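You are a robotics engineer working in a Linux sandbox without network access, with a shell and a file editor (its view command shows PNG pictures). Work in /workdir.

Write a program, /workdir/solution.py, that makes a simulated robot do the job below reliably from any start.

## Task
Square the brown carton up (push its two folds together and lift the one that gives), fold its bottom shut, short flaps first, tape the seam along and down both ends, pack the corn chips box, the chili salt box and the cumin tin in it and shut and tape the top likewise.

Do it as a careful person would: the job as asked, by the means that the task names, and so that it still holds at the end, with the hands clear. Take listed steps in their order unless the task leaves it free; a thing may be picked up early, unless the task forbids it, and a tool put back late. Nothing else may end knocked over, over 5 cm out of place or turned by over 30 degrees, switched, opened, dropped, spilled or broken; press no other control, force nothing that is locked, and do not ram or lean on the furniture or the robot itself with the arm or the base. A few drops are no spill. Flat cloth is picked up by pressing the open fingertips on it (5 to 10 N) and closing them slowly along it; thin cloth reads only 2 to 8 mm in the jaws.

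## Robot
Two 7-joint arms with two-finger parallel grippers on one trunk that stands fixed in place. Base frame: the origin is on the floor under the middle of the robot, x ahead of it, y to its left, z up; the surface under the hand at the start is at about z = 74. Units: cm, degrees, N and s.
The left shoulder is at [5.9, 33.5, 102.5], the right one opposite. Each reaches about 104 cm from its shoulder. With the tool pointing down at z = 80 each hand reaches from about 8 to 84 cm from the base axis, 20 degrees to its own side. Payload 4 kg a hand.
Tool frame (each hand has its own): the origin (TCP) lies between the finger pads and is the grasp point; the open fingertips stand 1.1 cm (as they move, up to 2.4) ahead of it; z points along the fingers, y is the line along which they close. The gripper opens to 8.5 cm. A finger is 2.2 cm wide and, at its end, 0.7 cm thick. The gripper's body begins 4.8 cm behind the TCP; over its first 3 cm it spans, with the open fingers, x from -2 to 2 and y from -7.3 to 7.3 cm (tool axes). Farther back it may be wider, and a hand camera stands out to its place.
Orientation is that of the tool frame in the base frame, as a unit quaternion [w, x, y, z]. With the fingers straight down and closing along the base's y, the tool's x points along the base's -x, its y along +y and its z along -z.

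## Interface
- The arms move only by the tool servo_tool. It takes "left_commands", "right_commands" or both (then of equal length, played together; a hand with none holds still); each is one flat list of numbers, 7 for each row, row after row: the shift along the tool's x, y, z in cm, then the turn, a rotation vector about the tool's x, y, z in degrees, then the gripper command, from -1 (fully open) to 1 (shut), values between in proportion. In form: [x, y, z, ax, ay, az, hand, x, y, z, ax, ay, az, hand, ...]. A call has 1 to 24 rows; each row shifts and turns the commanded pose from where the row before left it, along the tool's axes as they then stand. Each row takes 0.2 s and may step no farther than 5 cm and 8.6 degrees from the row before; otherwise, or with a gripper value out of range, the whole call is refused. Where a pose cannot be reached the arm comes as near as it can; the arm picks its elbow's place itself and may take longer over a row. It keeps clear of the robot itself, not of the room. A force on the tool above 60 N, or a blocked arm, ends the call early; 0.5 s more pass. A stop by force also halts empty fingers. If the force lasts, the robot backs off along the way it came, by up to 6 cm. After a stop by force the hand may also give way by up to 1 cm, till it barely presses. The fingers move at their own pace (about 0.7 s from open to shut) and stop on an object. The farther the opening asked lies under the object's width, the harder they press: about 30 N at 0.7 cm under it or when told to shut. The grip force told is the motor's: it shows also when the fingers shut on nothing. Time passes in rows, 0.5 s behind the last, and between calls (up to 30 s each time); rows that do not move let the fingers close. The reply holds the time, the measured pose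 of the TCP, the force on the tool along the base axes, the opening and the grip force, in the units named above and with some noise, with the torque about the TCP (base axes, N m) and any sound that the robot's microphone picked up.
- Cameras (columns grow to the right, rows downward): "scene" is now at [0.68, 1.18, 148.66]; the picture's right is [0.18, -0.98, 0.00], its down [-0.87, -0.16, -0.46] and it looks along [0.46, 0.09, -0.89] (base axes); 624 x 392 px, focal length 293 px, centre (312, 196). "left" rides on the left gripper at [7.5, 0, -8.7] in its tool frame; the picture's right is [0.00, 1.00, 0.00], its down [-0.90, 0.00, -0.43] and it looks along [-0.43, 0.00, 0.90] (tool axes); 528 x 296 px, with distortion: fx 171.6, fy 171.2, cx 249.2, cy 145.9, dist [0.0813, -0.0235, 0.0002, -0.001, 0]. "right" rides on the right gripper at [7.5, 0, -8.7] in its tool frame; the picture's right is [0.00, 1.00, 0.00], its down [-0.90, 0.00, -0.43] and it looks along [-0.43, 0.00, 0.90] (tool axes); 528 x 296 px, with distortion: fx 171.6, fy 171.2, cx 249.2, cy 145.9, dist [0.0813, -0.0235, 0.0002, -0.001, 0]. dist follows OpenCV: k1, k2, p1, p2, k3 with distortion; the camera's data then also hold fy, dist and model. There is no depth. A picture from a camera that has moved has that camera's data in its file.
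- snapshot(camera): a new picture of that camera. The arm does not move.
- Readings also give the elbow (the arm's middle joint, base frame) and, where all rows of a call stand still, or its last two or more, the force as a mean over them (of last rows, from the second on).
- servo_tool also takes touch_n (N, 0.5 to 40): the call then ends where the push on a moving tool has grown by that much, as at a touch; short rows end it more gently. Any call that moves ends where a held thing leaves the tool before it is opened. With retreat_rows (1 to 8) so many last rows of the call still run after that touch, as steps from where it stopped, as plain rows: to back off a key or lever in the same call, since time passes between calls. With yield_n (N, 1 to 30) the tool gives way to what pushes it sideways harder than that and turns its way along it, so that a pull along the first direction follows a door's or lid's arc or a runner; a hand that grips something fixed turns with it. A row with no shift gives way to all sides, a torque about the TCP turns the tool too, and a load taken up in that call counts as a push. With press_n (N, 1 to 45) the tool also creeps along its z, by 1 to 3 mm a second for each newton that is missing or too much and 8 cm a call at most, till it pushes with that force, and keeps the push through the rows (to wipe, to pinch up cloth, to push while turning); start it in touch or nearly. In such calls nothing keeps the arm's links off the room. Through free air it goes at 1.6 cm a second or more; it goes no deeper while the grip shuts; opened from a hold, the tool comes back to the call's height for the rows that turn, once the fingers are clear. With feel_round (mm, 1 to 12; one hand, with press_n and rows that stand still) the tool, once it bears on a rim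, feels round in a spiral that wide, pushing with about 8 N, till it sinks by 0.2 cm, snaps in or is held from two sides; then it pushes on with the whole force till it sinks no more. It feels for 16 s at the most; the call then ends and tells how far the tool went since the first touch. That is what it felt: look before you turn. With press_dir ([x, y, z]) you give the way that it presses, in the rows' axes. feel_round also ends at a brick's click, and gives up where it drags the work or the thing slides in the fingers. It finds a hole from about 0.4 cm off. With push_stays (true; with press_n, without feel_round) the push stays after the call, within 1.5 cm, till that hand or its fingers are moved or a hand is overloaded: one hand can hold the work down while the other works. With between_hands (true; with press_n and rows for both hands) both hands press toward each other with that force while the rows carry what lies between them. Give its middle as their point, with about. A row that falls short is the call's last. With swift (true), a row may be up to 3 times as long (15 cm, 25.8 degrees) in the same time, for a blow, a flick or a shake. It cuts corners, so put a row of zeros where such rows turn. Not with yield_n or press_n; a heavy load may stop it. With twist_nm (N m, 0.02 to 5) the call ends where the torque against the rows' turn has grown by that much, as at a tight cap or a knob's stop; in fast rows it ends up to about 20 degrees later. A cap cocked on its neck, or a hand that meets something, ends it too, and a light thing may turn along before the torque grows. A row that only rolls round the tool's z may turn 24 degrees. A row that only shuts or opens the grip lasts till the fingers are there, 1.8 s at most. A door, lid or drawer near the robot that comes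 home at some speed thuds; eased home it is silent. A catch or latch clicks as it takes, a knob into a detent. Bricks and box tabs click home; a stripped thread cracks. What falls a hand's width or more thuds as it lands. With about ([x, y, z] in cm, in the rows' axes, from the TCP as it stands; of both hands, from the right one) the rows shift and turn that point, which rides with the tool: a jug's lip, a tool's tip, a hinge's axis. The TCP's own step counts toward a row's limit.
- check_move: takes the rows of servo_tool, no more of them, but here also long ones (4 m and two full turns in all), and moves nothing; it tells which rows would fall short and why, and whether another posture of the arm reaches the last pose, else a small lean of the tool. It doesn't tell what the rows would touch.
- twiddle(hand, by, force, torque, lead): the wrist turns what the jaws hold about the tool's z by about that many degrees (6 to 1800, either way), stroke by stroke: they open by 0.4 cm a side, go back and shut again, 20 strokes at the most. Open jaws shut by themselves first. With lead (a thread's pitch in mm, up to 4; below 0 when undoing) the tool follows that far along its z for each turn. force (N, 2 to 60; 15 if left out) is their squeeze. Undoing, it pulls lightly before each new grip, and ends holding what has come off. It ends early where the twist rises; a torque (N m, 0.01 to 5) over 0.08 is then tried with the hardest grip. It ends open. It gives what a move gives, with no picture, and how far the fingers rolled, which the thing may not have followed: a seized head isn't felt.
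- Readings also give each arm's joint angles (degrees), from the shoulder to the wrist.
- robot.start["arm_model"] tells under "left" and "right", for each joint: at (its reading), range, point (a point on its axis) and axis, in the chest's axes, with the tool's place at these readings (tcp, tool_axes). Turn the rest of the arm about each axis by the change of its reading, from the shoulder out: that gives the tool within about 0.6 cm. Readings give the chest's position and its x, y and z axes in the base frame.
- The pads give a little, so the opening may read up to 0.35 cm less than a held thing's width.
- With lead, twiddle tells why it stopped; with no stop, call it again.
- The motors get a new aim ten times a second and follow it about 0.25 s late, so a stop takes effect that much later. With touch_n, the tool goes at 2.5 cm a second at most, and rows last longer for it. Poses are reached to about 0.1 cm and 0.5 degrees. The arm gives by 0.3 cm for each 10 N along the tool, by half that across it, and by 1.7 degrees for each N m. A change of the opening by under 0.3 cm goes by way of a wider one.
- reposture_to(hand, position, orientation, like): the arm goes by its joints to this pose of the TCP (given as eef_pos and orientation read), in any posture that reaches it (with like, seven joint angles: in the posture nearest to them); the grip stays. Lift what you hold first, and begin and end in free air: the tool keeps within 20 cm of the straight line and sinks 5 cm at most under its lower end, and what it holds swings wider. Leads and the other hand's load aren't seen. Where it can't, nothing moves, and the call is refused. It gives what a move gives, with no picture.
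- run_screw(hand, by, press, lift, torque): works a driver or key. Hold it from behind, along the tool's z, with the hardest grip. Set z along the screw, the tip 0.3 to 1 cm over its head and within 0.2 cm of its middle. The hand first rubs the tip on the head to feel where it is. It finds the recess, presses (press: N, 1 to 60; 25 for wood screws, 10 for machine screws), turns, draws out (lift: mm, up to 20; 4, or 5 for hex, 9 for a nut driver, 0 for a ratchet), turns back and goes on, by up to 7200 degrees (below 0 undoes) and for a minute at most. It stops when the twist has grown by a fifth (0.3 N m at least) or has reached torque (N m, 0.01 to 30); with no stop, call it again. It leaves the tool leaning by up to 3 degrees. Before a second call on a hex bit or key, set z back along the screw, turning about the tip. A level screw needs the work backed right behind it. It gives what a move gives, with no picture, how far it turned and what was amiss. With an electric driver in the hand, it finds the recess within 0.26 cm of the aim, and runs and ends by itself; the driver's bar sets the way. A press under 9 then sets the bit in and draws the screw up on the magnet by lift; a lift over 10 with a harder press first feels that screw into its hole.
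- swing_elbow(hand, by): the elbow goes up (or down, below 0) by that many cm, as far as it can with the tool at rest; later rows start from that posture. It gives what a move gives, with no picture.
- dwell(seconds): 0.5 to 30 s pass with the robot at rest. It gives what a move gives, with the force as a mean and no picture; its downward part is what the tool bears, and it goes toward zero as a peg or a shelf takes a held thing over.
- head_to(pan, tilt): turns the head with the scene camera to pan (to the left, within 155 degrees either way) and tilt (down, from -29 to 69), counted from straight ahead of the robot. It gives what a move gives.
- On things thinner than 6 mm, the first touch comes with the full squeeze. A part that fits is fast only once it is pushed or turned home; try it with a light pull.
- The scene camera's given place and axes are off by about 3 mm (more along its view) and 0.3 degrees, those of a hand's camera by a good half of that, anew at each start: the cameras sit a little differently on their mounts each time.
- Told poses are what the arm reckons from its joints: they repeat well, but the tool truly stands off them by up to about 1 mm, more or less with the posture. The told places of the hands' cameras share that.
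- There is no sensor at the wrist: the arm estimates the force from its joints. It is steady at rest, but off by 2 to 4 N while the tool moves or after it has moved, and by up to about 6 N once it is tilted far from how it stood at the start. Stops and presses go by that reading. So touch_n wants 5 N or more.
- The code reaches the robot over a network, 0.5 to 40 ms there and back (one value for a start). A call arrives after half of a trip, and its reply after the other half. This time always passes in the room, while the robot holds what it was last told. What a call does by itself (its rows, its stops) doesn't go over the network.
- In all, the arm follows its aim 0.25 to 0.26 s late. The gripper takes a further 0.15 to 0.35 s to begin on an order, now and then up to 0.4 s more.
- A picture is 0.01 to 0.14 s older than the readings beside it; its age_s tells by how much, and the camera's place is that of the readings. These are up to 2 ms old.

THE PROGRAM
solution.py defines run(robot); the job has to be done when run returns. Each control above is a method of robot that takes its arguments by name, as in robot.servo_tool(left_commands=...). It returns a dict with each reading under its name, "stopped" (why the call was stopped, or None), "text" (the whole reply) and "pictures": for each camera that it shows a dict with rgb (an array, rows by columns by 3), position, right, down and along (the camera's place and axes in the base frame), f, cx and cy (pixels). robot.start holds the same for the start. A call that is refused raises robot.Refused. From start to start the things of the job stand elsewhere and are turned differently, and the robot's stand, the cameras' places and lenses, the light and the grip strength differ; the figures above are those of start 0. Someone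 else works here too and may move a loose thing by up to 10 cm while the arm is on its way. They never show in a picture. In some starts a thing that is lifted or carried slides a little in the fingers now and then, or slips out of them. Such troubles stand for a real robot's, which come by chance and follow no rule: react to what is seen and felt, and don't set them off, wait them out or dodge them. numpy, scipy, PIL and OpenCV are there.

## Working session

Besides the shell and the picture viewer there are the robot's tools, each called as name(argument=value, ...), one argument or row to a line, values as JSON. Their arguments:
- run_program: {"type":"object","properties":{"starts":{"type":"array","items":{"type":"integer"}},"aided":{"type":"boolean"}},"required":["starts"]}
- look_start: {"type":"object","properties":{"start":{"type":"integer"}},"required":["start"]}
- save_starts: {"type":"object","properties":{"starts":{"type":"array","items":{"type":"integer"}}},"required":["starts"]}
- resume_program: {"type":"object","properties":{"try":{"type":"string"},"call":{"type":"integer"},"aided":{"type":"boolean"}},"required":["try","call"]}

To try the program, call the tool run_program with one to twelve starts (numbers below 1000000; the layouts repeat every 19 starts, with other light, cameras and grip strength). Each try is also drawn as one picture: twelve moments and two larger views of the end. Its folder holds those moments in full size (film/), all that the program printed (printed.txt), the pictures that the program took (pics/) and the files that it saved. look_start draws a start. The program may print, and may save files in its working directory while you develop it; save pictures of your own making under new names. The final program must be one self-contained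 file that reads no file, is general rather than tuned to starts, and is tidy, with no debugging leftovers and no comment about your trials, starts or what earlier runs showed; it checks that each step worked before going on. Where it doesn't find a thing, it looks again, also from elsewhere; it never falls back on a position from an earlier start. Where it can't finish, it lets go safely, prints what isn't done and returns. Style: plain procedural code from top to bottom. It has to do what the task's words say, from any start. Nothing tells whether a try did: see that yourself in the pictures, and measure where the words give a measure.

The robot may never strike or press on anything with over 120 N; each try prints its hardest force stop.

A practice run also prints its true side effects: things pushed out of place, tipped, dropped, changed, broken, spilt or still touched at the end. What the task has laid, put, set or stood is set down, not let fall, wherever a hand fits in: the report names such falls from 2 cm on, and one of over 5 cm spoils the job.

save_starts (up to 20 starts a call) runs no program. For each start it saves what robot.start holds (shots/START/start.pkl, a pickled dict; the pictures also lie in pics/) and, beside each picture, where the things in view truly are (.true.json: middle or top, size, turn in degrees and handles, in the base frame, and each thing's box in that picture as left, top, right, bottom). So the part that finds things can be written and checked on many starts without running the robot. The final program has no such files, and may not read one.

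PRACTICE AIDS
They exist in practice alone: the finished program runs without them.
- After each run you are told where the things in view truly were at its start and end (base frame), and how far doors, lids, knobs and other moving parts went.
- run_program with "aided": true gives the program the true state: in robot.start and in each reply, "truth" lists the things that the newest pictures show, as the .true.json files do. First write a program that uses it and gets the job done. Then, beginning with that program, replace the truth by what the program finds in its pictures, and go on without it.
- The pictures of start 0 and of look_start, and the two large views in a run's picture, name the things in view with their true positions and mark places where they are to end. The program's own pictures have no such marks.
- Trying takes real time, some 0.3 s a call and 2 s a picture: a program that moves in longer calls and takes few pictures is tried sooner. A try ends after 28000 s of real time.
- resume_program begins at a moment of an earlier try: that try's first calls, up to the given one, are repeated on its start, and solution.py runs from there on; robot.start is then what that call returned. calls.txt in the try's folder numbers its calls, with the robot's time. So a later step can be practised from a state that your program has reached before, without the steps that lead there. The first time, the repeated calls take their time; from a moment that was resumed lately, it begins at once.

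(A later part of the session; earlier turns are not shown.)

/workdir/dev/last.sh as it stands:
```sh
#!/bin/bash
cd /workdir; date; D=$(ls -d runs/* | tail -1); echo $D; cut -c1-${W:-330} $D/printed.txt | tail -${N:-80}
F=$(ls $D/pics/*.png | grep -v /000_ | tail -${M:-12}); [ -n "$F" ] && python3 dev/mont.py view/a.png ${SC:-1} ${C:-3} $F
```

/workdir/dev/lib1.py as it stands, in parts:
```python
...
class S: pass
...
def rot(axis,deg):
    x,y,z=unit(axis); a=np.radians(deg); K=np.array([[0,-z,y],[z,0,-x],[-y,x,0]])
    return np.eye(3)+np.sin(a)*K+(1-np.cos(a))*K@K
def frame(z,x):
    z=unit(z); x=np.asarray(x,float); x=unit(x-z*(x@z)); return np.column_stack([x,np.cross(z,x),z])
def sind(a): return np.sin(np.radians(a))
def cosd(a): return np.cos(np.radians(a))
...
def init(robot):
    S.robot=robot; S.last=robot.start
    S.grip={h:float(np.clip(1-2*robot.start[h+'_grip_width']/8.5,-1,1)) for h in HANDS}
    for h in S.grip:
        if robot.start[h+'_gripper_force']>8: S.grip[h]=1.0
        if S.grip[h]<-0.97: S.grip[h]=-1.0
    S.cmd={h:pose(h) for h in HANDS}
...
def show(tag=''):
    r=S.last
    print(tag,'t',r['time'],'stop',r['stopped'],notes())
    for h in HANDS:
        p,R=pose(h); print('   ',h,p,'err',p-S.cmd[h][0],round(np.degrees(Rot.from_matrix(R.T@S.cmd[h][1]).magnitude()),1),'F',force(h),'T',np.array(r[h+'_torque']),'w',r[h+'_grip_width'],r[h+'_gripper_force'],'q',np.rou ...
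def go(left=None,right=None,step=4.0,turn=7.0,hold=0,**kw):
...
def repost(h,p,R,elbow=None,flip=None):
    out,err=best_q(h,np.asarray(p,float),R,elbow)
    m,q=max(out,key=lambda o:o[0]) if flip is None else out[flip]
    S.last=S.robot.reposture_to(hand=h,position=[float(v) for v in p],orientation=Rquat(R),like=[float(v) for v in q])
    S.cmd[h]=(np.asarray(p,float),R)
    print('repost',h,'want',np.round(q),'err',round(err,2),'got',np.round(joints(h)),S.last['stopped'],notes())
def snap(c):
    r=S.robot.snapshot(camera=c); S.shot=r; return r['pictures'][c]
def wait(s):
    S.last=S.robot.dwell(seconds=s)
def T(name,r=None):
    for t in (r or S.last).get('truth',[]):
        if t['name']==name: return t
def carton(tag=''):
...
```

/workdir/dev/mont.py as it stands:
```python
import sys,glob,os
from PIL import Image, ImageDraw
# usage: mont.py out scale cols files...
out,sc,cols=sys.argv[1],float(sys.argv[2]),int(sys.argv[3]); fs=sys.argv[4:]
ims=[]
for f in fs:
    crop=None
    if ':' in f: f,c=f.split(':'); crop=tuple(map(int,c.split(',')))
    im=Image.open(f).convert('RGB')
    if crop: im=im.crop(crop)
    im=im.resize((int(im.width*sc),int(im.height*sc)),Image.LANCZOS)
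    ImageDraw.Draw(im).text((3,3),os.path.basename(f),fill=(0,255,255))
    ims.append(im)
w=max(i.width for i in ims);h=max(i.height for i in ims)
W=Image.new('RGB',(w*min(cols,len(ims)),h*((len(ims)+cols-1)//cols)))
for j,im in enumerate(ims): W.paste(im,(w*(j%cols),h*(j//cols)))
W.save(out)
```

```bash
N=30 /workdir/dev/last.sh
```

```text
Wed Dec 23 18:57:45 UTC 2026
runs/005_start0
repost left want [   1.   42.  -59.   97. -142.  -62.   31.] err 0.0 got [   0.   43.  -60.   97. -142.  -62.   31.] None []
repost right want [ -72.   42.  -92.  127.   46.   62. -147.] err 0.0 got [ -72.   38.  -88.  127.   43.   58. -143.] None []
down t 27.6 stop None []
    left [42.14  4.55 75.28] err [-0.04 -0.   -0.01] 0.2 F [ 0.1 -0.1 -1.4] T [ 0.09 -0.02  0.2 ] w 8.53 0.0 q [   7   55  -47  104 -127  -44   21] el [ 40.  29. 127.]
    right [ 33.28 -37.15  75.29] err [-0.02  0.08 -0.  ] 0.2 F [ 4.   0.8 -1.2] T [-0.22  0.54  0.33] w 8.53 0.1 q [ -51   50  -56  137   79   37 -170] el [ 26. -58. 130.]
 t27.6 c [39.3, -9.0, 74.2] yaw -102.0 tilt 0 | bF0 bK0 bL0 tF0 tK0 tL0 wK178 wL2 | FL [ 0.1 -0.1 -1.4] FR [ 4.   0.8 -1.2] 
touch t29.1 c [39.3, -9.0, 74.2] yaw -102.0 tilt 0 | bF0 bK0 bL0 tF0 tK0 tL0 wK178 wL2 | FL [-0.2 -0.3 -0.4] FR [ 0.2 -2.7 -2.3] 
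push 0.3 t30.5 c [39.3, -9.0, 74.2] yaw -102.0 tilt 0 | bF0 bK0 bL0 tF0 tK0 tL0 wK178 wL2 | FL [-0.5  0.1 -1.3] FR [ 1.  -1.8 -2.6] 
push 0.6 t31.8 c [39.4, -8.7, 74.2] yaw -102.0 tilt 0 | bF0 bK0 bL0 tF0 tK0 tL0 wK178 wL2 | FL [-0.1  2.8 -1. ] FR [ 1.7 -2.2 -2.2] 
push 0.9 t33.1 c [39.4, -8.6, 74.2] yaw -102.0 tilt 0 | bF0 bK0 bL0 tF0 tK0 tL0 wK178 wL2 | FL [-0.2  4.4 -0.6] FR [ 1.5 -5.  -2.5] 
push 1.2 t34.5 c [39.5, -8.4, 74.2] yaw -102.0 tilt 0 | bF0 bK0 bL0 tF0 tK0 tL0 wK178 wL2 | FL [ 0.2  6.5 -0.4] FR [ 1.4 -8.5 -1.4] 
th 5 t35.4 c [39.5, -8.4, 74.4] yaw -102.0 tilt 1 | bF0 bK0 bL0 tF0 tK0 tL0 wK178 wL2 | FL [ 1.   7.1 -0.1] FR [ 0.9 -6.7 -3.4] 
th 10 t36.4 c [39.5, -8.3, 74.7] yaw -102.0 tilt 3 | bF0 bK0 bL0 tF0 tK0 tL0 wK178 wL2 | FL [2.3 7.5 1.1] FR [ 0.  -8.3 -1.2] 
th 15 t37.3 c [39.5, -8.3, 75.0] yaw -102.0 tilt 4 | bF0 bK0 bL0 tF0 tK0 tL0 wK178 wL2 | FL [2.9 9.6 2.1] FR [  0.3 -10.4  -1.1] 
th 20 t38.2 c [39.5, -8.1, 75.3] yaw -102.0 tilt 6 | bF0 bK0 bL0 tF0 tK0 tL0 wK178 wL2 | FL [ 1.6 10.8  1.1] FR [  0.3 -12.2  -0.5] 
tilt t40.0 c [39.5, -8.1, 75.6] yaw -102.0 tilt 5 | bF0 bK0 bL0 tF0 tK0 tL0 wK178 wL2 | FL [ 1.  11.3 -1.3] FR [ -1.5 -10.5   0.3] 
th 30 t41.3 c [39.6, -7.6, 76.2] yaw -102.0 tilt 8 | bF0 bK0 bL0 tF0 tK0 tL0 wK178 wL2 | FL [ 0.9 16.7 -0.3] FR [ -2.9 -17.7   1.1] 
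th 45 t43.3 c [39.7, -6.9, 76.1] yaw -103.0 tilt 8 | bF0 bK-0 bL0 tF-0 tK-0 tL0 wK165 wL15 | FL [ 3.2 27.1  1.7] FR [ -8.  -28.2   3.6] 
th 60 t45.2 c [39.4, -8.9, 74.5] yaw -102.0 tilt 2 | bF0 bK0 bL0 tF0 tK0 tL0 wK116 wL64 | FL [ 0.1  2.2 -2. ] FR [ 1.6 -3.9 -1. ] 
th 75 t47.2 c [39.4, -9.0, 74.6] yaw -102.0 tilt 1 | bF0 bK0 bL0 bR-0 tF0 tK0 tL0 wK101 wL79 | FL [ 0.7  2.2 -1.5] FR [-0.8 -2.5 -0.3] 
th 90 t49.1 c [38.8, -11.7, 75.0] yaw -102.0 tilt 2 | bF0 bK0 bL0 bR-0 tF0 tK0 tL0 wK74 wL106 | FL [-0.1  7.9 -2.4] FR [ 0.4 -8.5 -0.2] 
sq t 49.1 stop None []
    left [42.08  3.68 75.44] err [ 0.16  0.35 -0.07] 1.1 F [-0.1  7.9 -2.4] T [-0.85 -0.12  0.04] w 8.53 0.1 q [  -8   60  -54  110 -126  -30   29] el [ 42.  39. 124.]
    right [ 36.77 -20.71  88.51] err [-0.11 -0.31 -0.03] 0.4 F [ 0.4 -8.5 -0.2] T [-0.11  0.46  0.23] w 8.53 0.4 q [ -25   28  -59  121   31   46 -155] el [ 23. -42. 140.]
rel t51.7 c [39.4, -9.0, 74.2] yaw -102.0 tilt 0 | bF0 bK0 bL0 bR-0 tF0 tK0 tL0 tR-0 wK110 wL70 wR70 | FL [ 0.2  0.5 -1.2] FR [ 3.5  0.9 -1.7] 
wait t54.2 c [39.4, -9.0, 74.2] yaw -102.0 tilt 0 | bF0 bK0 bL0 bR-0 tF0 tK0 tL0 tR-0 wK111 wL69 wR69 | FL [ 0.7  0.9 -1.3] FR [ 2.2  0.4 -1.3] 
wait t56.8 c [39.4, -9.0, 74.2] yaw -102.0 tilt 0 | bF0 bK0 bL0 bR-0 tF0 tK0 tL0 tR-0 wK111 wL69 wR69 | FL [ 0.7  0.6 -1.2] FR [ 2.1  0.3 -1.3] 
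wait t59.3 c [39.4, -9.0, 74.2] yaw -102.0 tilt 0 | bF0 bK0 bL0 bR-0 tF0 tK0 tL0 tR-0 wK111 wL69 wR69 | FL [ 0.4  0.2 -1.3] FR [ 2.4  0.4 -1.2] 
```

View /workdir/view/a.png

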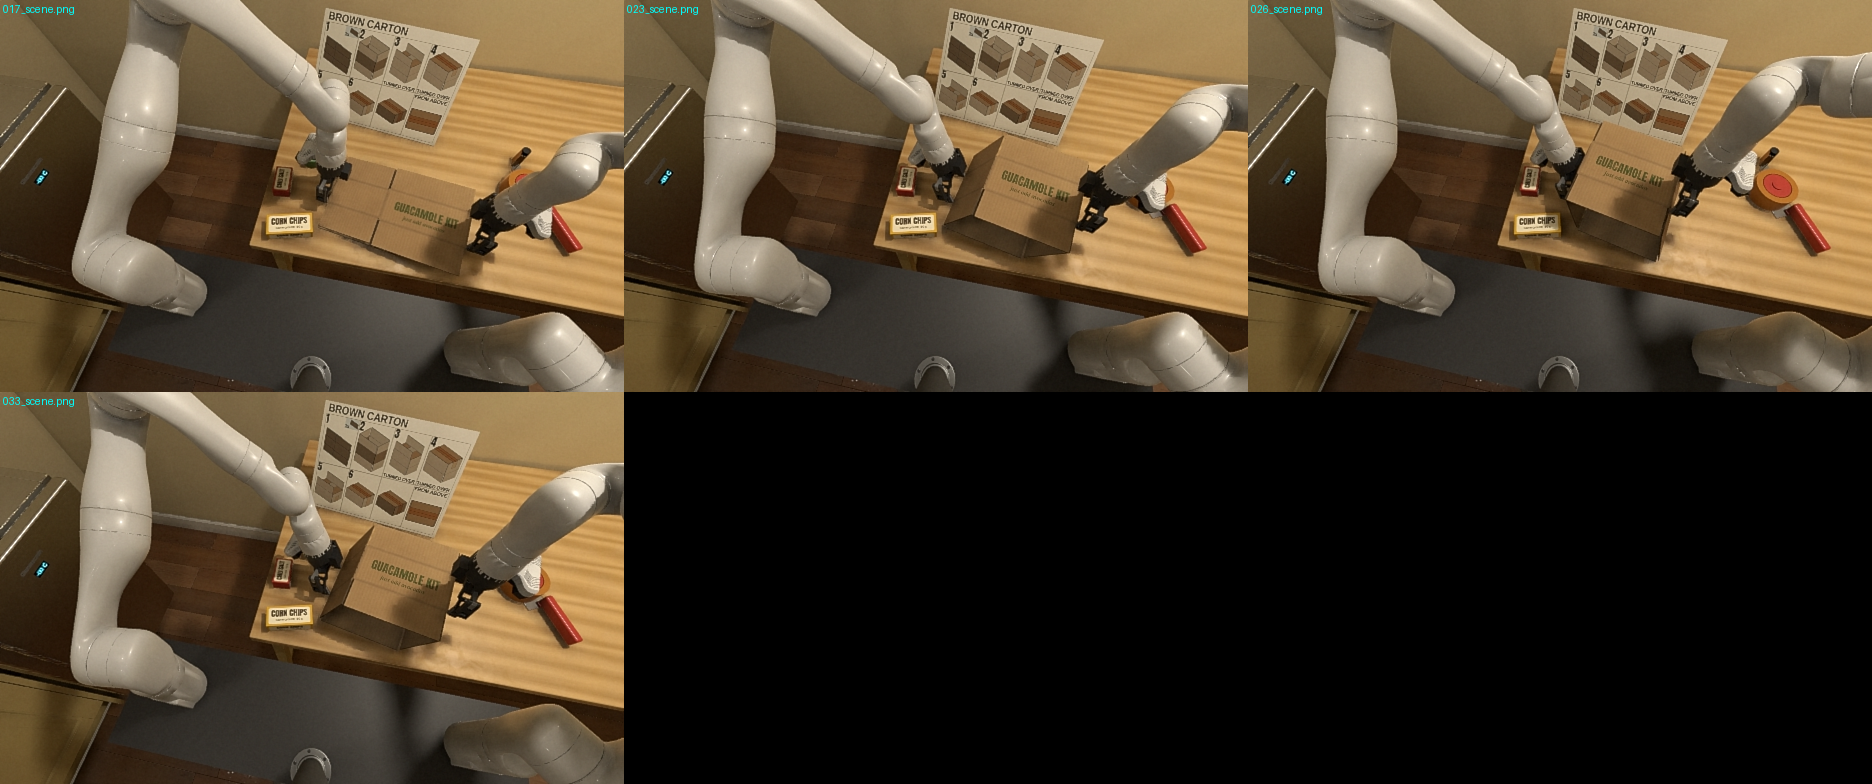

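```bash
cd /workdir; cat > dev/vis.py <<'EOF'
import numpy as np, json, cv2
from PIL import Image
def load(f):
    c=json.load(open(f.replace('.png','.json'))); c={k:(np.array(v) if isinstance(v,list) else v) for k,v in c.items()}
    c['rgb']=np.array(Image.open(f).convert('RGB')); return c
def project(c,P):
    d=np.asarray(P,float)-c['position']; z=d@c['along']; x=d@c['right']/z; y=d@c['down']/z
    if 'dist' in c:
        k1,k2,p1,p2,k3=c['dist']; r=x*x+y*y; s=1+k1*r+k2*r*r+k3*r**3
        x,y=x*s+2*p1*x*y+p2*(r+2*x*x), y*s+p1*(r+2*y*y)+2*p2*x*y
        x=np.where(r>4.0,99,x)
    x=np.where(z>0,x,99)
    return np.stack([c['cx']+c['f']*x,c['cy']+c.get('fy',c['f'])*y],-1)
def ray(c,uv):
    K=np.array([[c['f'],0,c['cx']],[0,c.get('fy',c['f']),c['cy']],[0,0,1.]])
    x,y=cv2.undistortPointsIter(np.array([[uv]],float),K,c.get('dist',np.zeros(5)),None,None,(3,50,1e-9))[0,0]
    d=c['along']+x*c['right']+y*c['down']; return d/np.linalg.norm(d)
def ortho(c,o,a,b,ra,rb,s=20,grid=0):
    """plane through o spanned by a (columns) and b (up)"""
    A=np.arange(ra[0],ra[1],1/s); B=np.arange(rb[1],rb[0],-1/s)
    P=np.asarray(o)+A[None,:,None]*np.asarray(a)+B[:,None,None]*np.asarray(b)
    uv=project(c,P).astype(np.float32)
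    im=cv2.remap(c['rgb'],uv[...,0],uv[...,1],cv2.INTER_CUBIC)
    if grid:
        ov=im.copy()
        for x in range(int(np.ceil(ra[0])),int(ra[1])+1):
            if x%grid==0:
                cv2.line(ov,(int((x-ra[0])*s),0),(int((x-ra[0])*s),im.shape[0]),(0,255,255),1); cv2.putText(im,str(x),(int((x-ra[0])*s)+2,12),0,.4,(0,255,255))
        for y in range(int(np.ceil(rb[0])),int(rb[1])+1):
            if y%grid==0:
                cv2.line(ov,(0,int((rb[1]-y)*s)),(im.shape[1],int((rb[1]-y)*s)),(0,255,255),1); cv2.putText(im,str(y),(2,int((rb[1]-y)*s)-2),0,.4,(0,255,255))
        im=cv2.addWeighted(im,.8,ov,.2,0)
    return im
def save(f,ims,cols=1,gamma=1):
    h=max(i.shape[0] for i in ims); w=max(i.shape[1] for i in ims)
    W=np.zeros((h*((len(ims)+cols-1)//cols),w*min(cols,len(ims)),3),np.uint8)
    for j,i in enumerate(ims):
        if i.ndim==2: i=np.dstack([i]*3)
        W[h*(j//cols):h*(j//cols)+i.shape[0],w*(j%cols):w*(j%cols)+i.shape[1]]=i
    if gamma!=1: W=(255*(W/255.)**gamma).astype(np.uint8)
    Image.fromarray(W).save(f)
EOF
cat > dev/t.py <<'EOF'
import sys; sys.path.insert(0,'/workdir/dev')
from vis import *
a=np.radians(25); u=np.array([np.cos(a),np.sin(a),0]); v=np.array([-u[1],u[0],0])
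ims=[]
for f,z in(('002_start0/pics/004_right',79.4),('002_start0/pics/012_right',79.4),('002_start0/pics/012_right',74.3),('002_start0/pics/004_right',78),('002_start0/pics/009_right',79.4),('002_start0/pics/000_scene',78)):
    ims.append(ortho(load(f'runs/{f}.png'),[47.4,-52.3,z],u,v,(-17,18),(-8,9),26,1))
save('view/a.png',ims,2,0.8)
EOF
python3 dev/t.py
```

```text
(no output)
```

View /workdir/view/a.png

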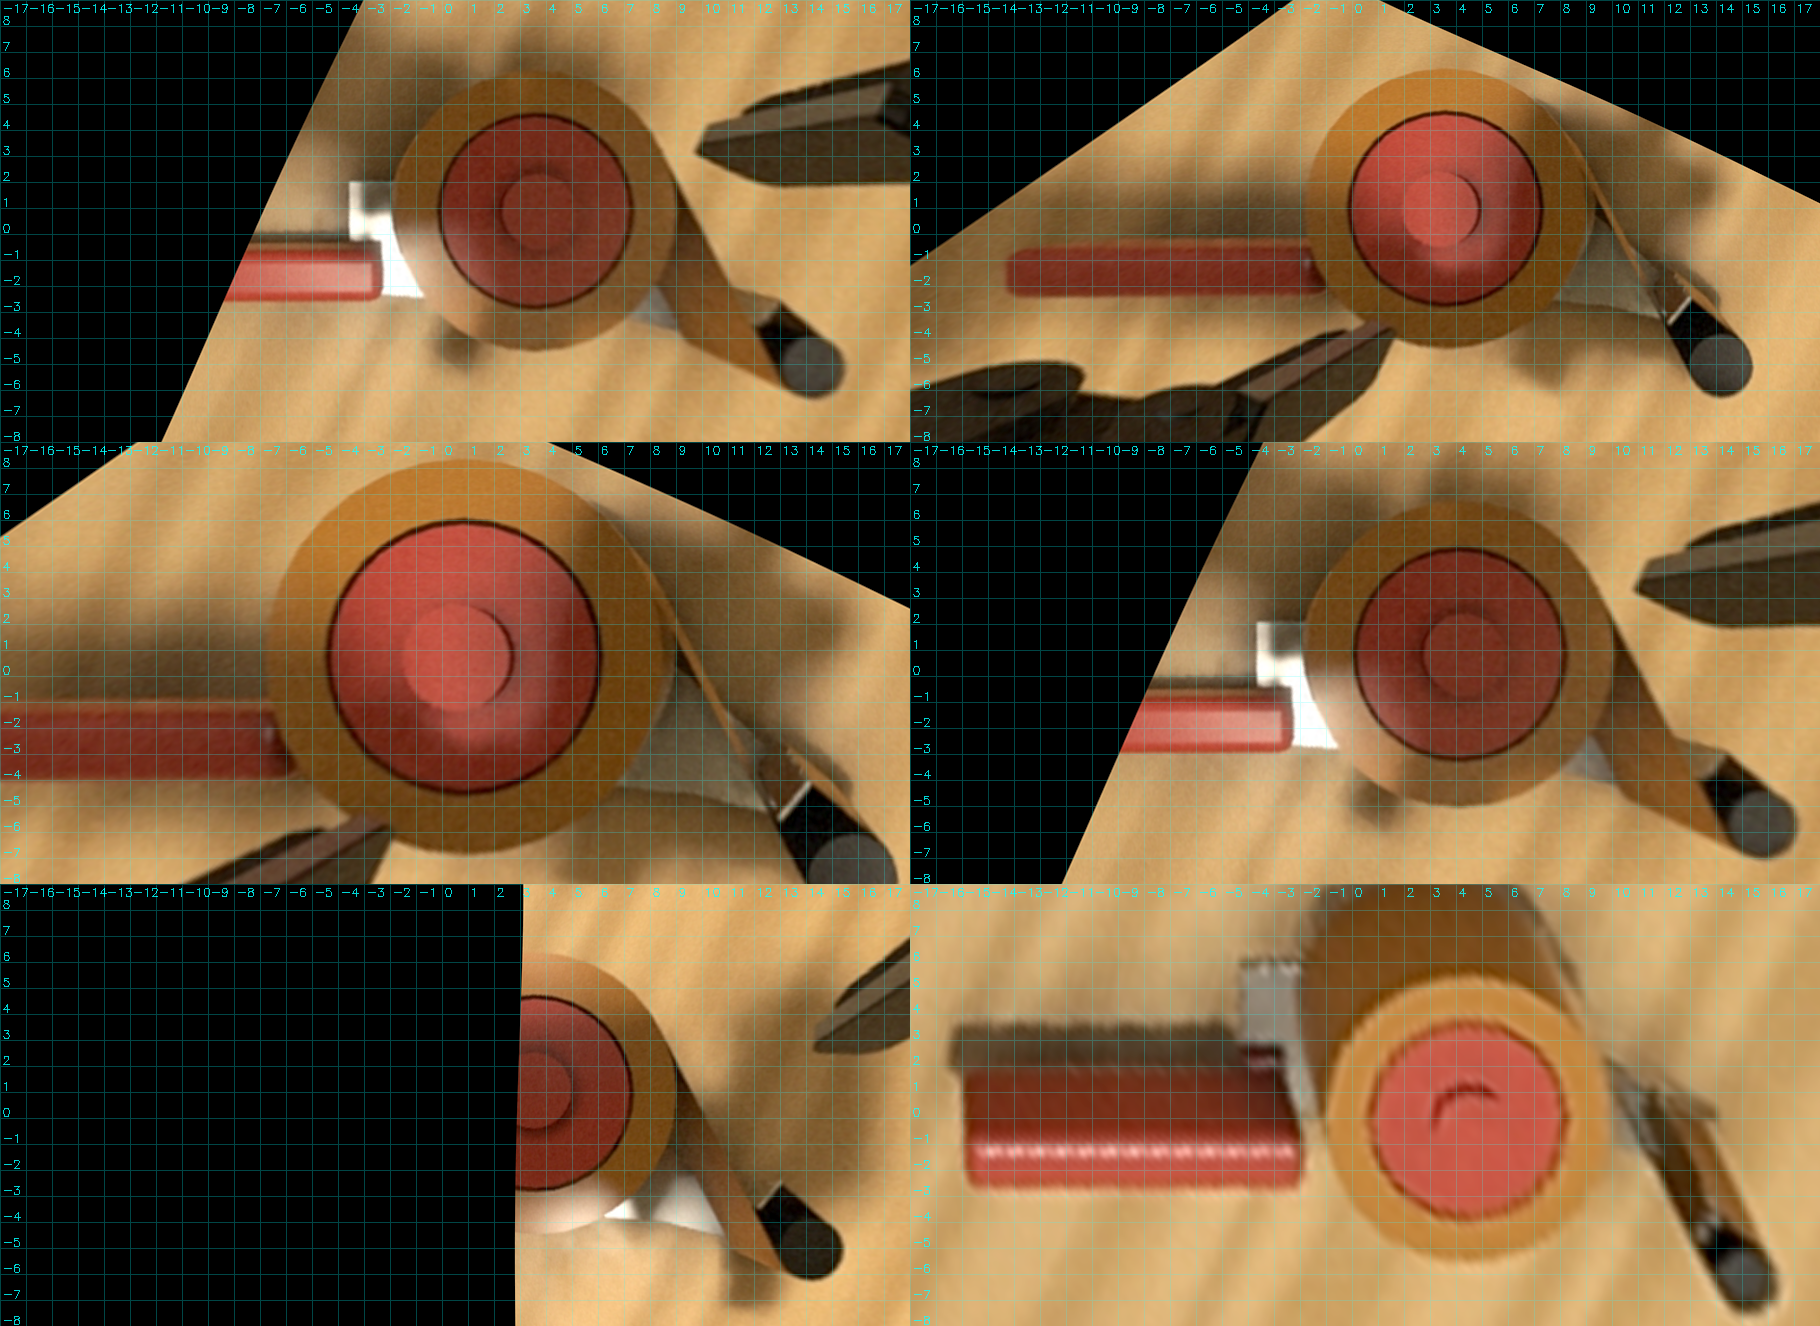

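```bash
cd /workdir; cat > dev/e3.py <<'EOF'
def run(robot):
    init(robot)
    t=T('brown carton'); c=np.array(t['centre']); c[2]=74; a=np.radians(t['yaw']); u=np.array([np.cos(a),np.sin(a),0]); v=np.cross(Z,u)
    RL=S.cmd['left'][1]; RR=S.cmd['right'][1]
    def tcp(p,R,x=-1.1): return p-R@np.array([x,0,1.1])
    A=c-11.2*u; C=c+26.2*u; B=c+11*u
    go(right=[(S.cmd['right'][0]+4*u,RR),(S.cmd['right'][0]+4*u+8*Z,RR)],step=1); carton('free'); wait(5); carton('free')
    def rest(tag):
        carton(tag); wait(3); carton(tag)
    # left hand low and flat, fingers shut, camera to the side
    R2=frame(-Z*cosd(60)+u*sind(60),v)
    go(left=[(S.cmd['left'][0]-2*u+20*Z,)]); rest('alone')
    repost('left',A-8*u+20*Z,R2); go(left=[(None,None,1)],hold=4)
    snap('scene')
    # pictures of the left hand by the right camera
    pL=S.cmd['left'][0]
    go(left=[(np.array([42,0,108]),frame(-Z,-X))]); show('L')
    repost('right',np.array([40,-16,116]),frame([0,1,0.0],-Z)@rot(Y,25))
    snap('right'); 
    go(left=[(None,None,-1)],hold=4); snap('right')
    go(left=[(None,frame(-Z,-Y),-1)],hold=1); show('L'); snap('right')
    go(left=[(None,None,1)],hold=4); snap('right'); snap('scene')
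EOF
cat dev/lib1.py dev/e3.py > solution.py; tail -3 runs/005_start0/calls.txt
```

```text
24 56.8 s dwell
25 59.3 s dwell
26 59.4 s snapshot
```

resume_program(
  try="005_start0",
  call=25,
  aided=true,
)

```text
start 0: the program ran to its end; ended at 100 s after 18 calls; force stops 0; side effects: none; picture: runs/006_start0/film.png
truly, at the start (base frame, cm): brown carton middle [39.3, -9.0, 74.2], turned -102.0 degrees; corn chips box middle [27.6, 12.2, 76.0], turned -76.0 degrees; brown carton inside top [35.0, -8.1, 81.8], turned -102.0 degrees; chili salt box middle [40.7, 17.2, 75.8], turned 5.0 degrees; cumin tin middle [50.2, 10.6, 75.9], turned -141.0 degrees; brown carton back top flap middle [44.9, -25.5, 75.1], turned to 0.0 degrees (shut 90.0, open 0.0); brown carton back wall middle [36.2, -23.7, 75.1], turned to 178.0 degrees (shut 90.0, open 0.0); brown carton front top flap middle [48.0, -10.9, 74.2], turned to 0.0 degrees (shut 90.0, open 0.0); brown carton left top flap middle [48.4, -7.4, 74.8], turned to 0.0 degrees (shut 90.0, open 0.0); brown carton left wall middle [40.1, -5.6, 74.8], turned to 2.0 degrees (shut 90.0, open 0.0); brown carton back bottom flap middle [27.5, -21.8, 75.1], turned to 0.0 degrees (shut 90.0, open 0.0); brown carton front bottom flap middle [30.7, -7.2, 74.2], turned to 0.0 degrees (shut 90.0, open 0.0); red tape gun middle [47.4, -52.3, 76.9], turned 25.0 degrees; carton leaflet middle [75.8, -6.7, 87.3], turned -99.0 degrees; brown carton left bottom flap middle [31.8, -3.8, 74.8], turned to 0.0 degrees (shut 90.0, open 0.0)
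truly, at the end (base frame, cm): brown carton middle [39.4, -9.0, 74.2], turned -102.0 degrees; corn chips box middle [27.6, 12.2, 76.0], turned -76.0 degrees; brown carton inside top [35.0, -8.1, 81.8], turned -102.0 degrees; chili salt box middle [40.7, 17.2, 75.8], turned 5.0 degrees; cumin tin middle [50.2, 10.6, 75.9], turned -141.0 degrees; brown carton left wall middle [40.6, -3.5, 79.6], turned to 43.0 degrees (shut 90.0, open 0.0); brown carton left top flap middle [48.9, -5.2, 79.6], turned to 0.0 degrees (shut 90.0, open 0.0); brown carton left bottom flap middle [32.3, -1.7, 79.6], turned to 0.0 degrees (shut 90.0, open 0.0); brown carton back wall middle [37.1, -19.7, 84.8], turned to 137.0 degrees (shut 90.0, open 0.0); brown carton back top flap middle [45.8, -21.5, 84.8], turned to 0.0 degrees (shut 90.0, open 0.0); brown carton back bottom flap middle [28.4, -17.9, 84.8], turned to 0.0 degrees (shut 90.0, open 0.0); brown carton front top flap middle [48.1, -10.8, 74.2], turned to 0.5 degrees (shut 90.0, open 0.0); brown carton front bottom flap middle [30.7, -7.2, 74.2], turned to 0.1 degrees (shut 90.0, open 0.0); brown carton right bottom flap middle [27.6, -23.5, 79.3], turned to -0.0 degrees (shut 90.0, open 0.0); carton leaflet middle [75.8, -6.7, 87.3], turned -99.0 degrees
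truly, parts that move: brown carton back top flap turns from 90 (shut) to 0 (open) degrees: 0 at the start, 0 to 0 on the way, 0 at the end; brown carton back wall turns from 90 (shut) to 0 (open) degrees: 178 at the start, 74.2 to 178 on the way, 137 at the end; brown carton front top flap turns from 90 (shut) to 0 (open) degrees: 0 at the start, 0 to 0.5 on the way, 0.5 at the end; brown carton left top flap turns from 90 (shut) to 0 (open) degrees: 0 at the start, 0 to 0 on the way, 0 at the end; brown carton left wall turns from 90 (shut) to 0 (open) degrees: 2 at the start, 2 to 105.8 on the way, 43 at the end; brown carton back bottom flap turns from 90 (shut) to 0 (open) degrees: 0 at the start, 0 to 0 on the way, 0 at the end; brown carton front bottom flap turns from 90 (shut) to 0 (open) degrees: 0 at the start, 0 to 0.1 on the way, 0.1 at the end; brown carton left bottom flap turns from 90 (shut) to 0 (open) degrees: 0 at the start, 0 to 0 on the way, 0 at the end
free t62.2 c [39.4, -9.0, 74.2] yaw -102.0 tilt 0 | bF0 bK0 bL0 tF0 tK0 tL0 wK137 wL43 | FL [-1.   0.7 -1. ] FR [ 0.4  1.4 -3.5] 
free t67.8 c [39.4, -9.0, 74.2] yaw -102.0 tilt 0 | bF0 bK0 bL0 tF0 tK0 tL0 wK137 wL43 | FL [ 0.   1.2 -1. ] FR [ 0.4  1.2 -2.3] 
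alone t69.5 c [39.4, -9.0, 74.2] yaw -102.0 tilt 0 | bF0 bK0 bL0 tF0 tK0 tL0 wK137 wL43 | FL [ 0.2 -1.2 -1.2] FR [ 0.4  1.5 -1.6] 
alone t73.0 c [39.4, -9.0, 74.2] yaw -102.0 tilt 0 | bF0 bK0 bL0 tF0 tK0 tL0 wK137 wL43 | FL [-1.7 -0.6 -1. ] FR [ 0.7  1.  -1.6] 
repost left want [-38.  52. -54. 108. -28.  47.  27.] err 0.0 got [-37.  52. -53. 108. -28.  48.  28.] None []
L t 88.6 stop None []
    left [ 41.98  -0.02 108.01] err [-0.02 -0.02  0.01] 0.3 F [-0.6  1.6 -0.5] T [-0.23  0.03 -0.06] w 0.0 17.7 q [  9  41 -73  67  39  97 108] el [ 33.  30. 135.]
    right [ 34.82 -30.17  96.47] err [ 0.04  0.   -0.02] 0.0 F [ 1.8  1.8 -0.4] T [0.01 0.41 0.25] w 8.53 0.1 q [ -65   17  -81  119   17   58 -126] el [ 10. -44. 143.]
repost right want [-72.  42. -92. 105. -24.  59. -93.] err 0.0 got [-72.  40. -90. 105. -26.  60. -91.] None []
L t 97.3 stop None []
    left [ 42.02  -0.02 107.97] err [ 0.02 -0.02 -0.03] 0.2 F [ 0.3  0.8 -0.8] T [-0.16  0.01  0.03] w 8.53 0.1 q [ 15  33 -52  68  26  91  28] el [ 28.  28. 138.]
    right [ 39.97 -16.   116.02] err [-0.03  0.    0.02] 0.3 F [ 2.5  2.3 -0.8] T [0.16 0.6  0.44] w 8.53 0.0 q [-72  40 -90 105 -26  60 -91] el [ 13. -59. 135.]
```

```bash
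N=30 SC=1.5 C=2 /workdir/dev/last.sh
```

```text
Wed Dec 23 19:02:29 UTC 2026
runs/006_start0
free t62.2 c [39.4, -9.0, 74.2] yaw -102.0 tilt 0 | bF0 bK0 bL0 tF0 tK0 tL0 wK137 wL43 | FL [-1.   0.7 -1. ] FR [ 0.4  1.4 -3.5] 
free t67.8 c [39.4, -9.0, 74.2] yaw -102.0 tilt 0 | bF0 bK0 bL0 tF0 tK0 tL0 wK137 wL43 | FL [ 0.   1.2 -1. ] FR [ 0.4  1.2 -2.3] 
alone t69.5 c [39.4, -9.0, 74.2] yaw -102.0 tilt 0 | bF0 bK0 bL0 tF0 tK0 tL0 wK137 wL43 | FL [ 0.2 -1.2 -1.2] FR [ 0.4  1.5 -1.6] 
alone t73.0 c [39.4, -9.0, 74.2] yaw -102.0 tilt 0 | bF0 bK0 bL0 tF0 tK0 tL0 wK137 wL43 | FL [-1.7 -0.6 -1. ] FR [ 0.7  1.  -1.6] 
repost left want [-38.  52. -54. 108. -28.  47.  27.] err 0.0 got [-37.  52. -53. 108. -28.  48.  28.] None []
L t 88.6 stop None []
    left [ 41.98  -0.02 108.01] err [-0.02 -0.02  0.01] 0.3 F [-0.6  1.6 -0.5] T [-0.23  0.03 -0.06] w 0.0 17.7 q [  9  41 -73  67  39  97 108] el [ 33.  30. 135.]
    right [ 34.82 -30.17  96.47] err [ 0.04  0.   -0.02] 0.0 F [ 1.8  1.8 -0.4] T [0.01 0.41 0.25] w 8.53 0.1 q [ -65   17  -81  119   17   58 -126] el [ 10. -44. 143.]
repost right want [-72.  42. -92. 105. -24.  59. -93.] err 0.0 got [-72.  40. -90. 105. -26.  60. -91.] None []
L t 97.3 stop None []
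    left [ 42.02  -0.02 107.97] err [ 0.02 -0.02 -0.03] 0.2 F [ 0.3  0.8 -0.8] T [-0.16  0.01  0.03] w 8.53 0.1 q [ 15  33 -52  68  26  91  28] el [ 28.  28. 138.]
    right [ 39.97 -16.   116.02] err [-0.03  0.    0.02] 0.3 F [ 2.5  2.3 -0.8] T [0.16 0.6  0.44] w 8.53 0.0 q [-72  40 -90 105 -26  60 -91] el [ 13. -59. 135.]
```

View /workdir/view/a.png

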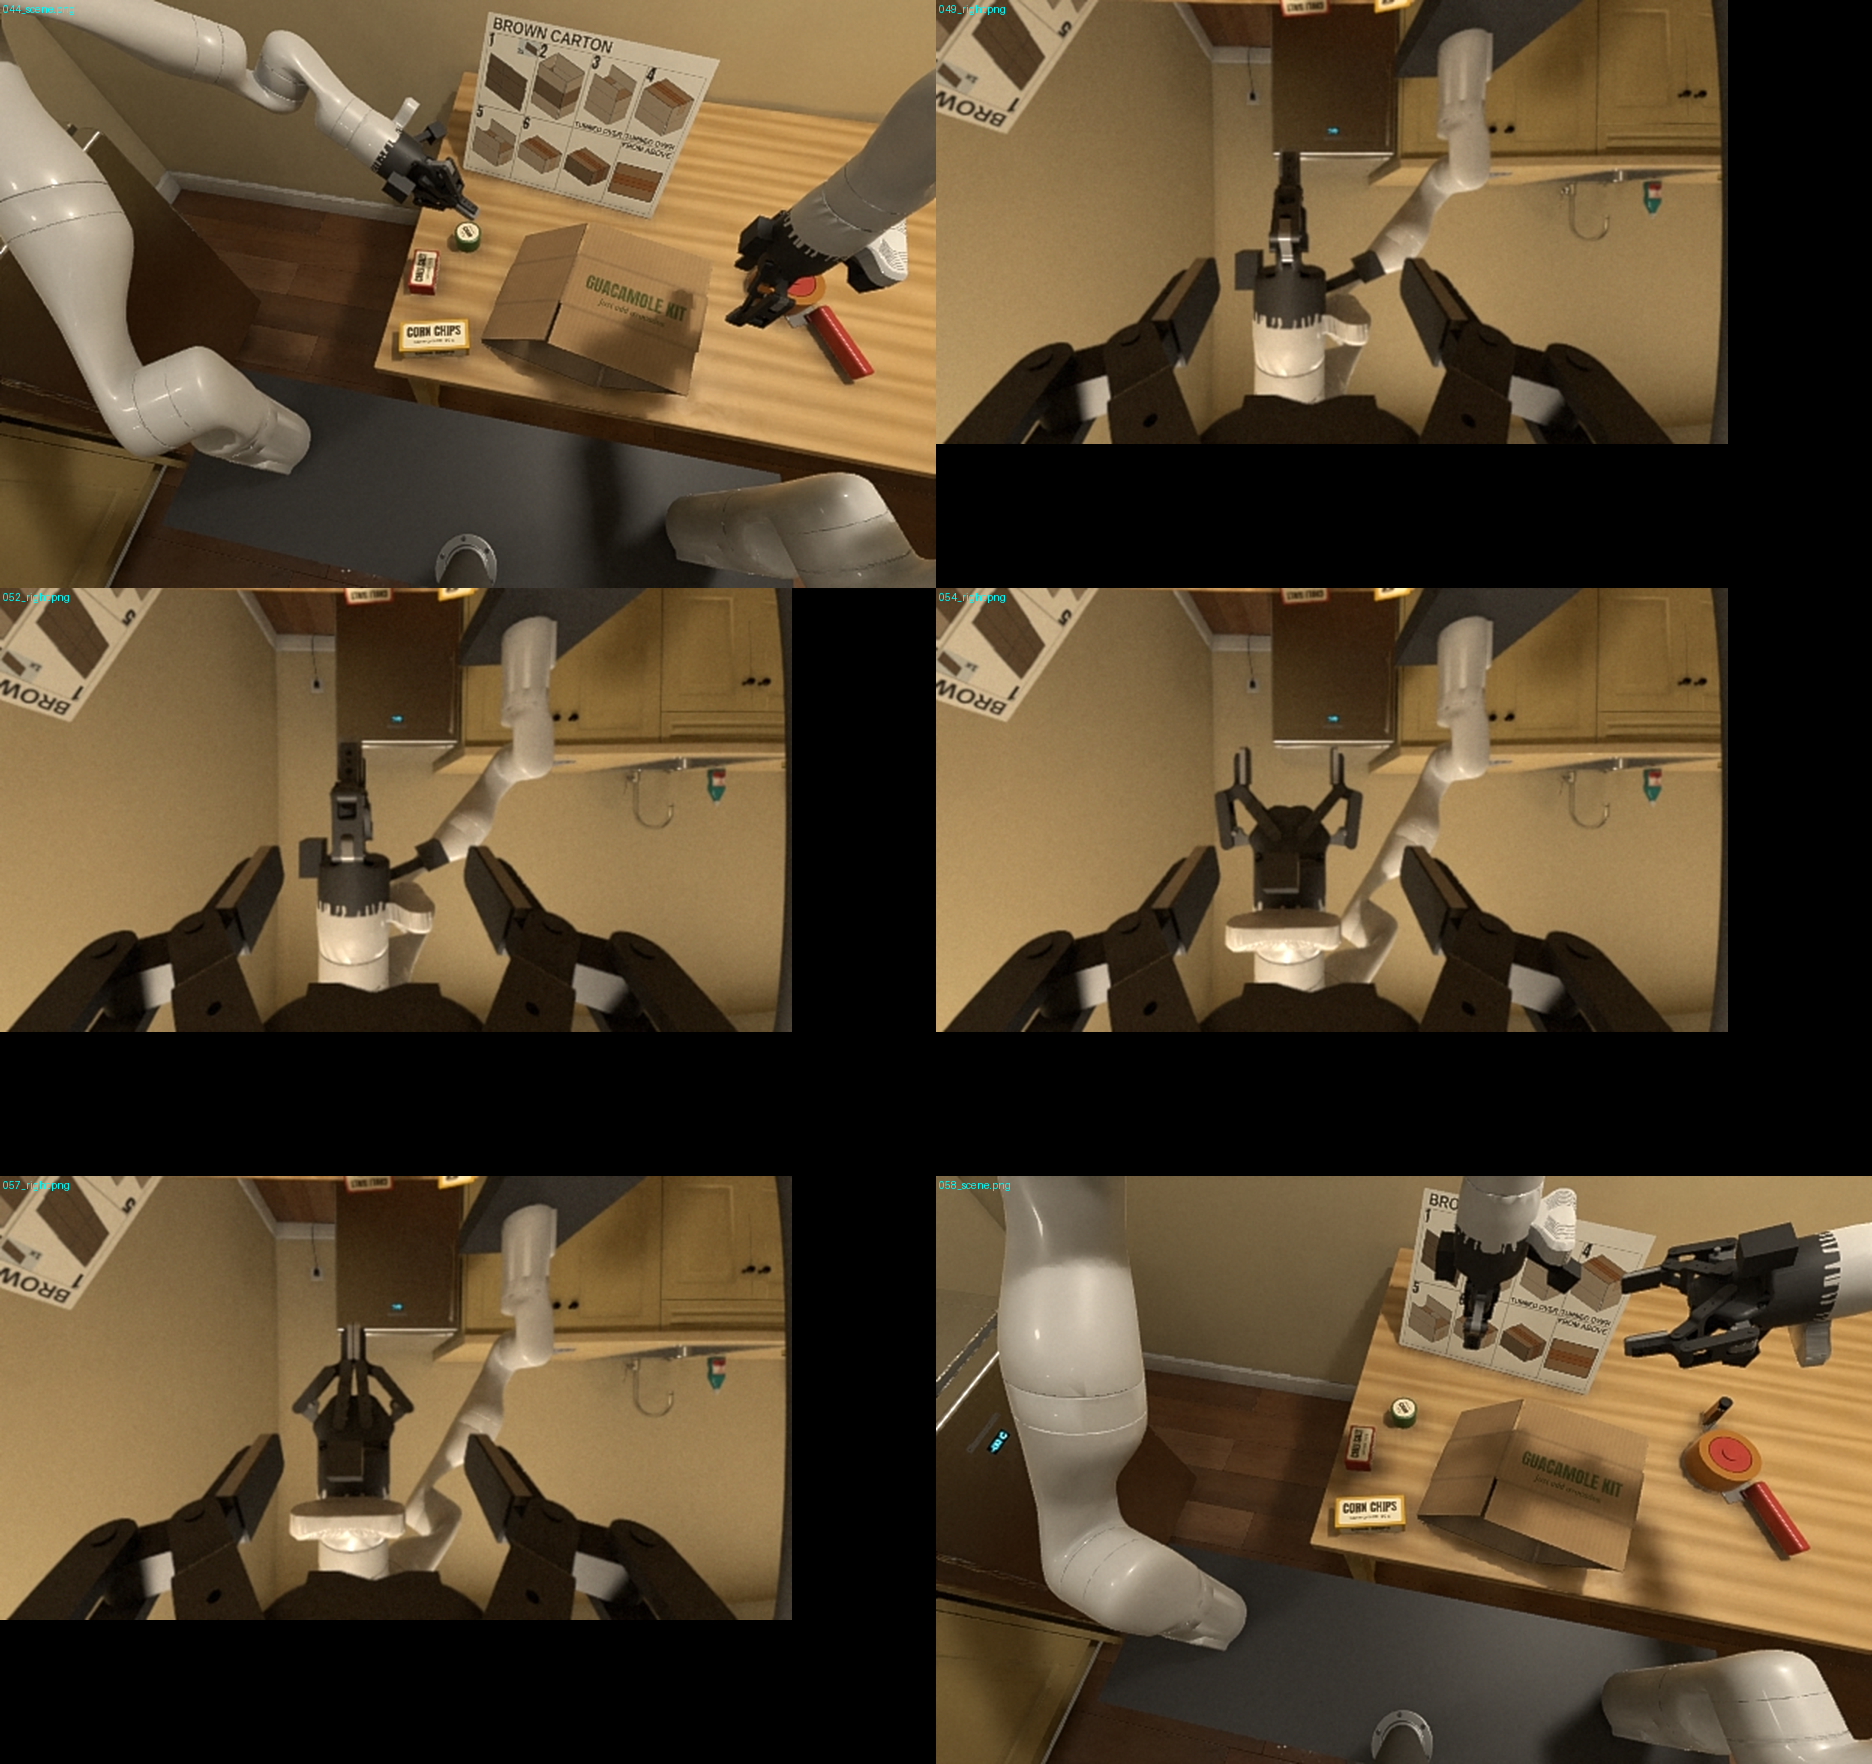

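```bash
cd /workdir; cat > dev/t.py <<'EOF'
import sys; sys.path.insert(0,'/workdir/dev')
from vis import *
ims=[]
for f,y in(('049',0),('052',0),('054',0),('057',0)):
    ims.append(ortho(load(f'runs/006_start0/pics/{f}_right.png'),[42,y,108],[-1,0,0],[0,0,-1],(-10,11),(-24,4),22,1))
save('view/a.png',ims,4,0.6)
EOF
python3 dev/t.py
```

```text
(no output)
```

View /workdir/view/a.png

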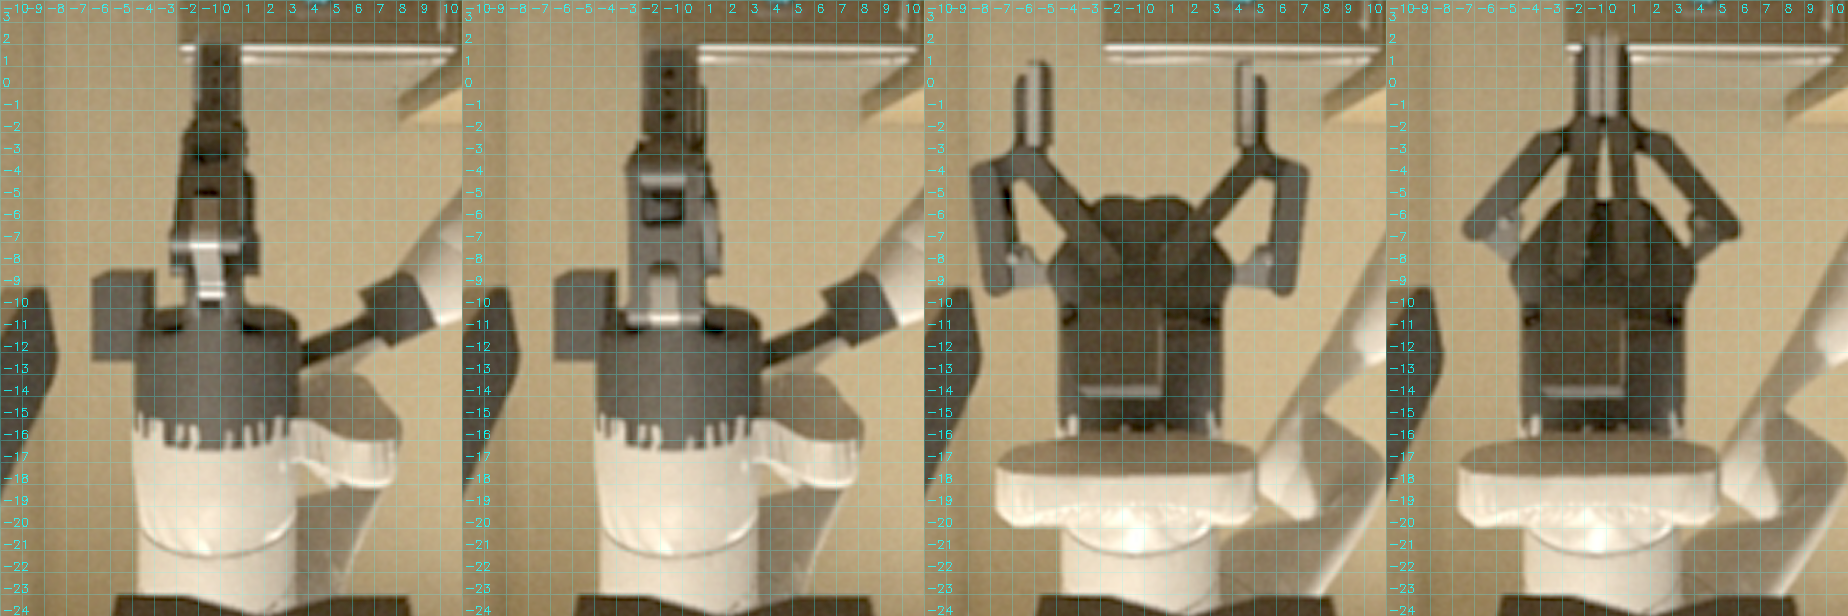

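```bash
cd /workdir; sed -n 24,34p runs/006_start0/calls.txt; cat > dev/e4.py <<'EOF'
def run(robot):
    init(robot)
    t=T('brown carton'); c=np.array(t['centre']); c[2]=74; a=np.radians(t['yaw']); u=np.array([np.cos(a),np.sin(a),0]); v=np.cross(Z,u)
    A=c-11.2*u; B=c+11*u
    RL=frame(-Z*cosd(45)+u*sind(45),-v)
    def ltip(p): return p-RL[:,2]*2.4
    tl=14
    RR=frame(-Z*cosd(tl)+u*sind(tl),-v)
    def hook(th,down=0):
        C=B+u*(15*cosd(th)+0.3)+Z*(15*sind(th)+0.75-down)
        o=RR[:,1]*np.sign(RR[:,1]@u)
        return C+RR[:,2]*8.5*np.tan(np.radians(tl))-RR[:,2]*1.1-o*4.25
    repost('left',ltip(A-2*u+12*Z),RL)
    repost('right',hook(43)+2*u+10*Z,RR)
    go(left=[(None,None,1)],hold=3)
    go(left=[(ltip(A-2*u+0.7*Z),RL),(ltip(A-0.5*u+0.7*Z),RL)],right=[(hook(43,-.6)+2*u,RR),(hook(43,-.6),RR)],step=1.5); carton('in'); show()
    for th in(55,70,85,97):
        go(right=[(hook(th-7,-.5),RR),(hook(th,-.5 if th<90 else 0),RR)],step=.8); carton(f'{th}')
    snap('scene')
    go(right=[(hook(100,0.3),RR)],step=.3); carton('press')
    go(left=[(ltip(A-4*u+2*Z),RL),(ltip(A-12*u+20*Z),RL)],step=2); carton('left off'); snap('scene')
    for mx in(125,145,160):
        pass
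    for th in(110,120,130):
        go(right=[(hook(th-5,.3),RR),(hook(th,.3),RR)],step=.8); carton(f'{th}')
    snap('scene')
    for th in(120,110,100,90,80,70):
        go(right=[(hook(th+5,.2),RR),(hook(th,.2 if th>95 else -.5),RR)],step=.8); carton(f'{th}')
    go(right=[(hook(70)+5*u+5*Z,RR)],step=1); carton('off'); wait(3); carton('off')
    snap('scene')
EOF
cat dev/lib1.py dev/e4.py > solution.py
```

```text
24 56.8 s dwell
25 59.3 s dwell
26 62.2 s servo_tool
27 67.8 s dwell
28 69.5 s servo_tool
29 73.0 s dwell
30 79.8 s reposture_to
31 82.5 s servo_tool
32 82.5 s snapshot
33 87.9 s servo_tool
34 88.6 s servo_tool
```

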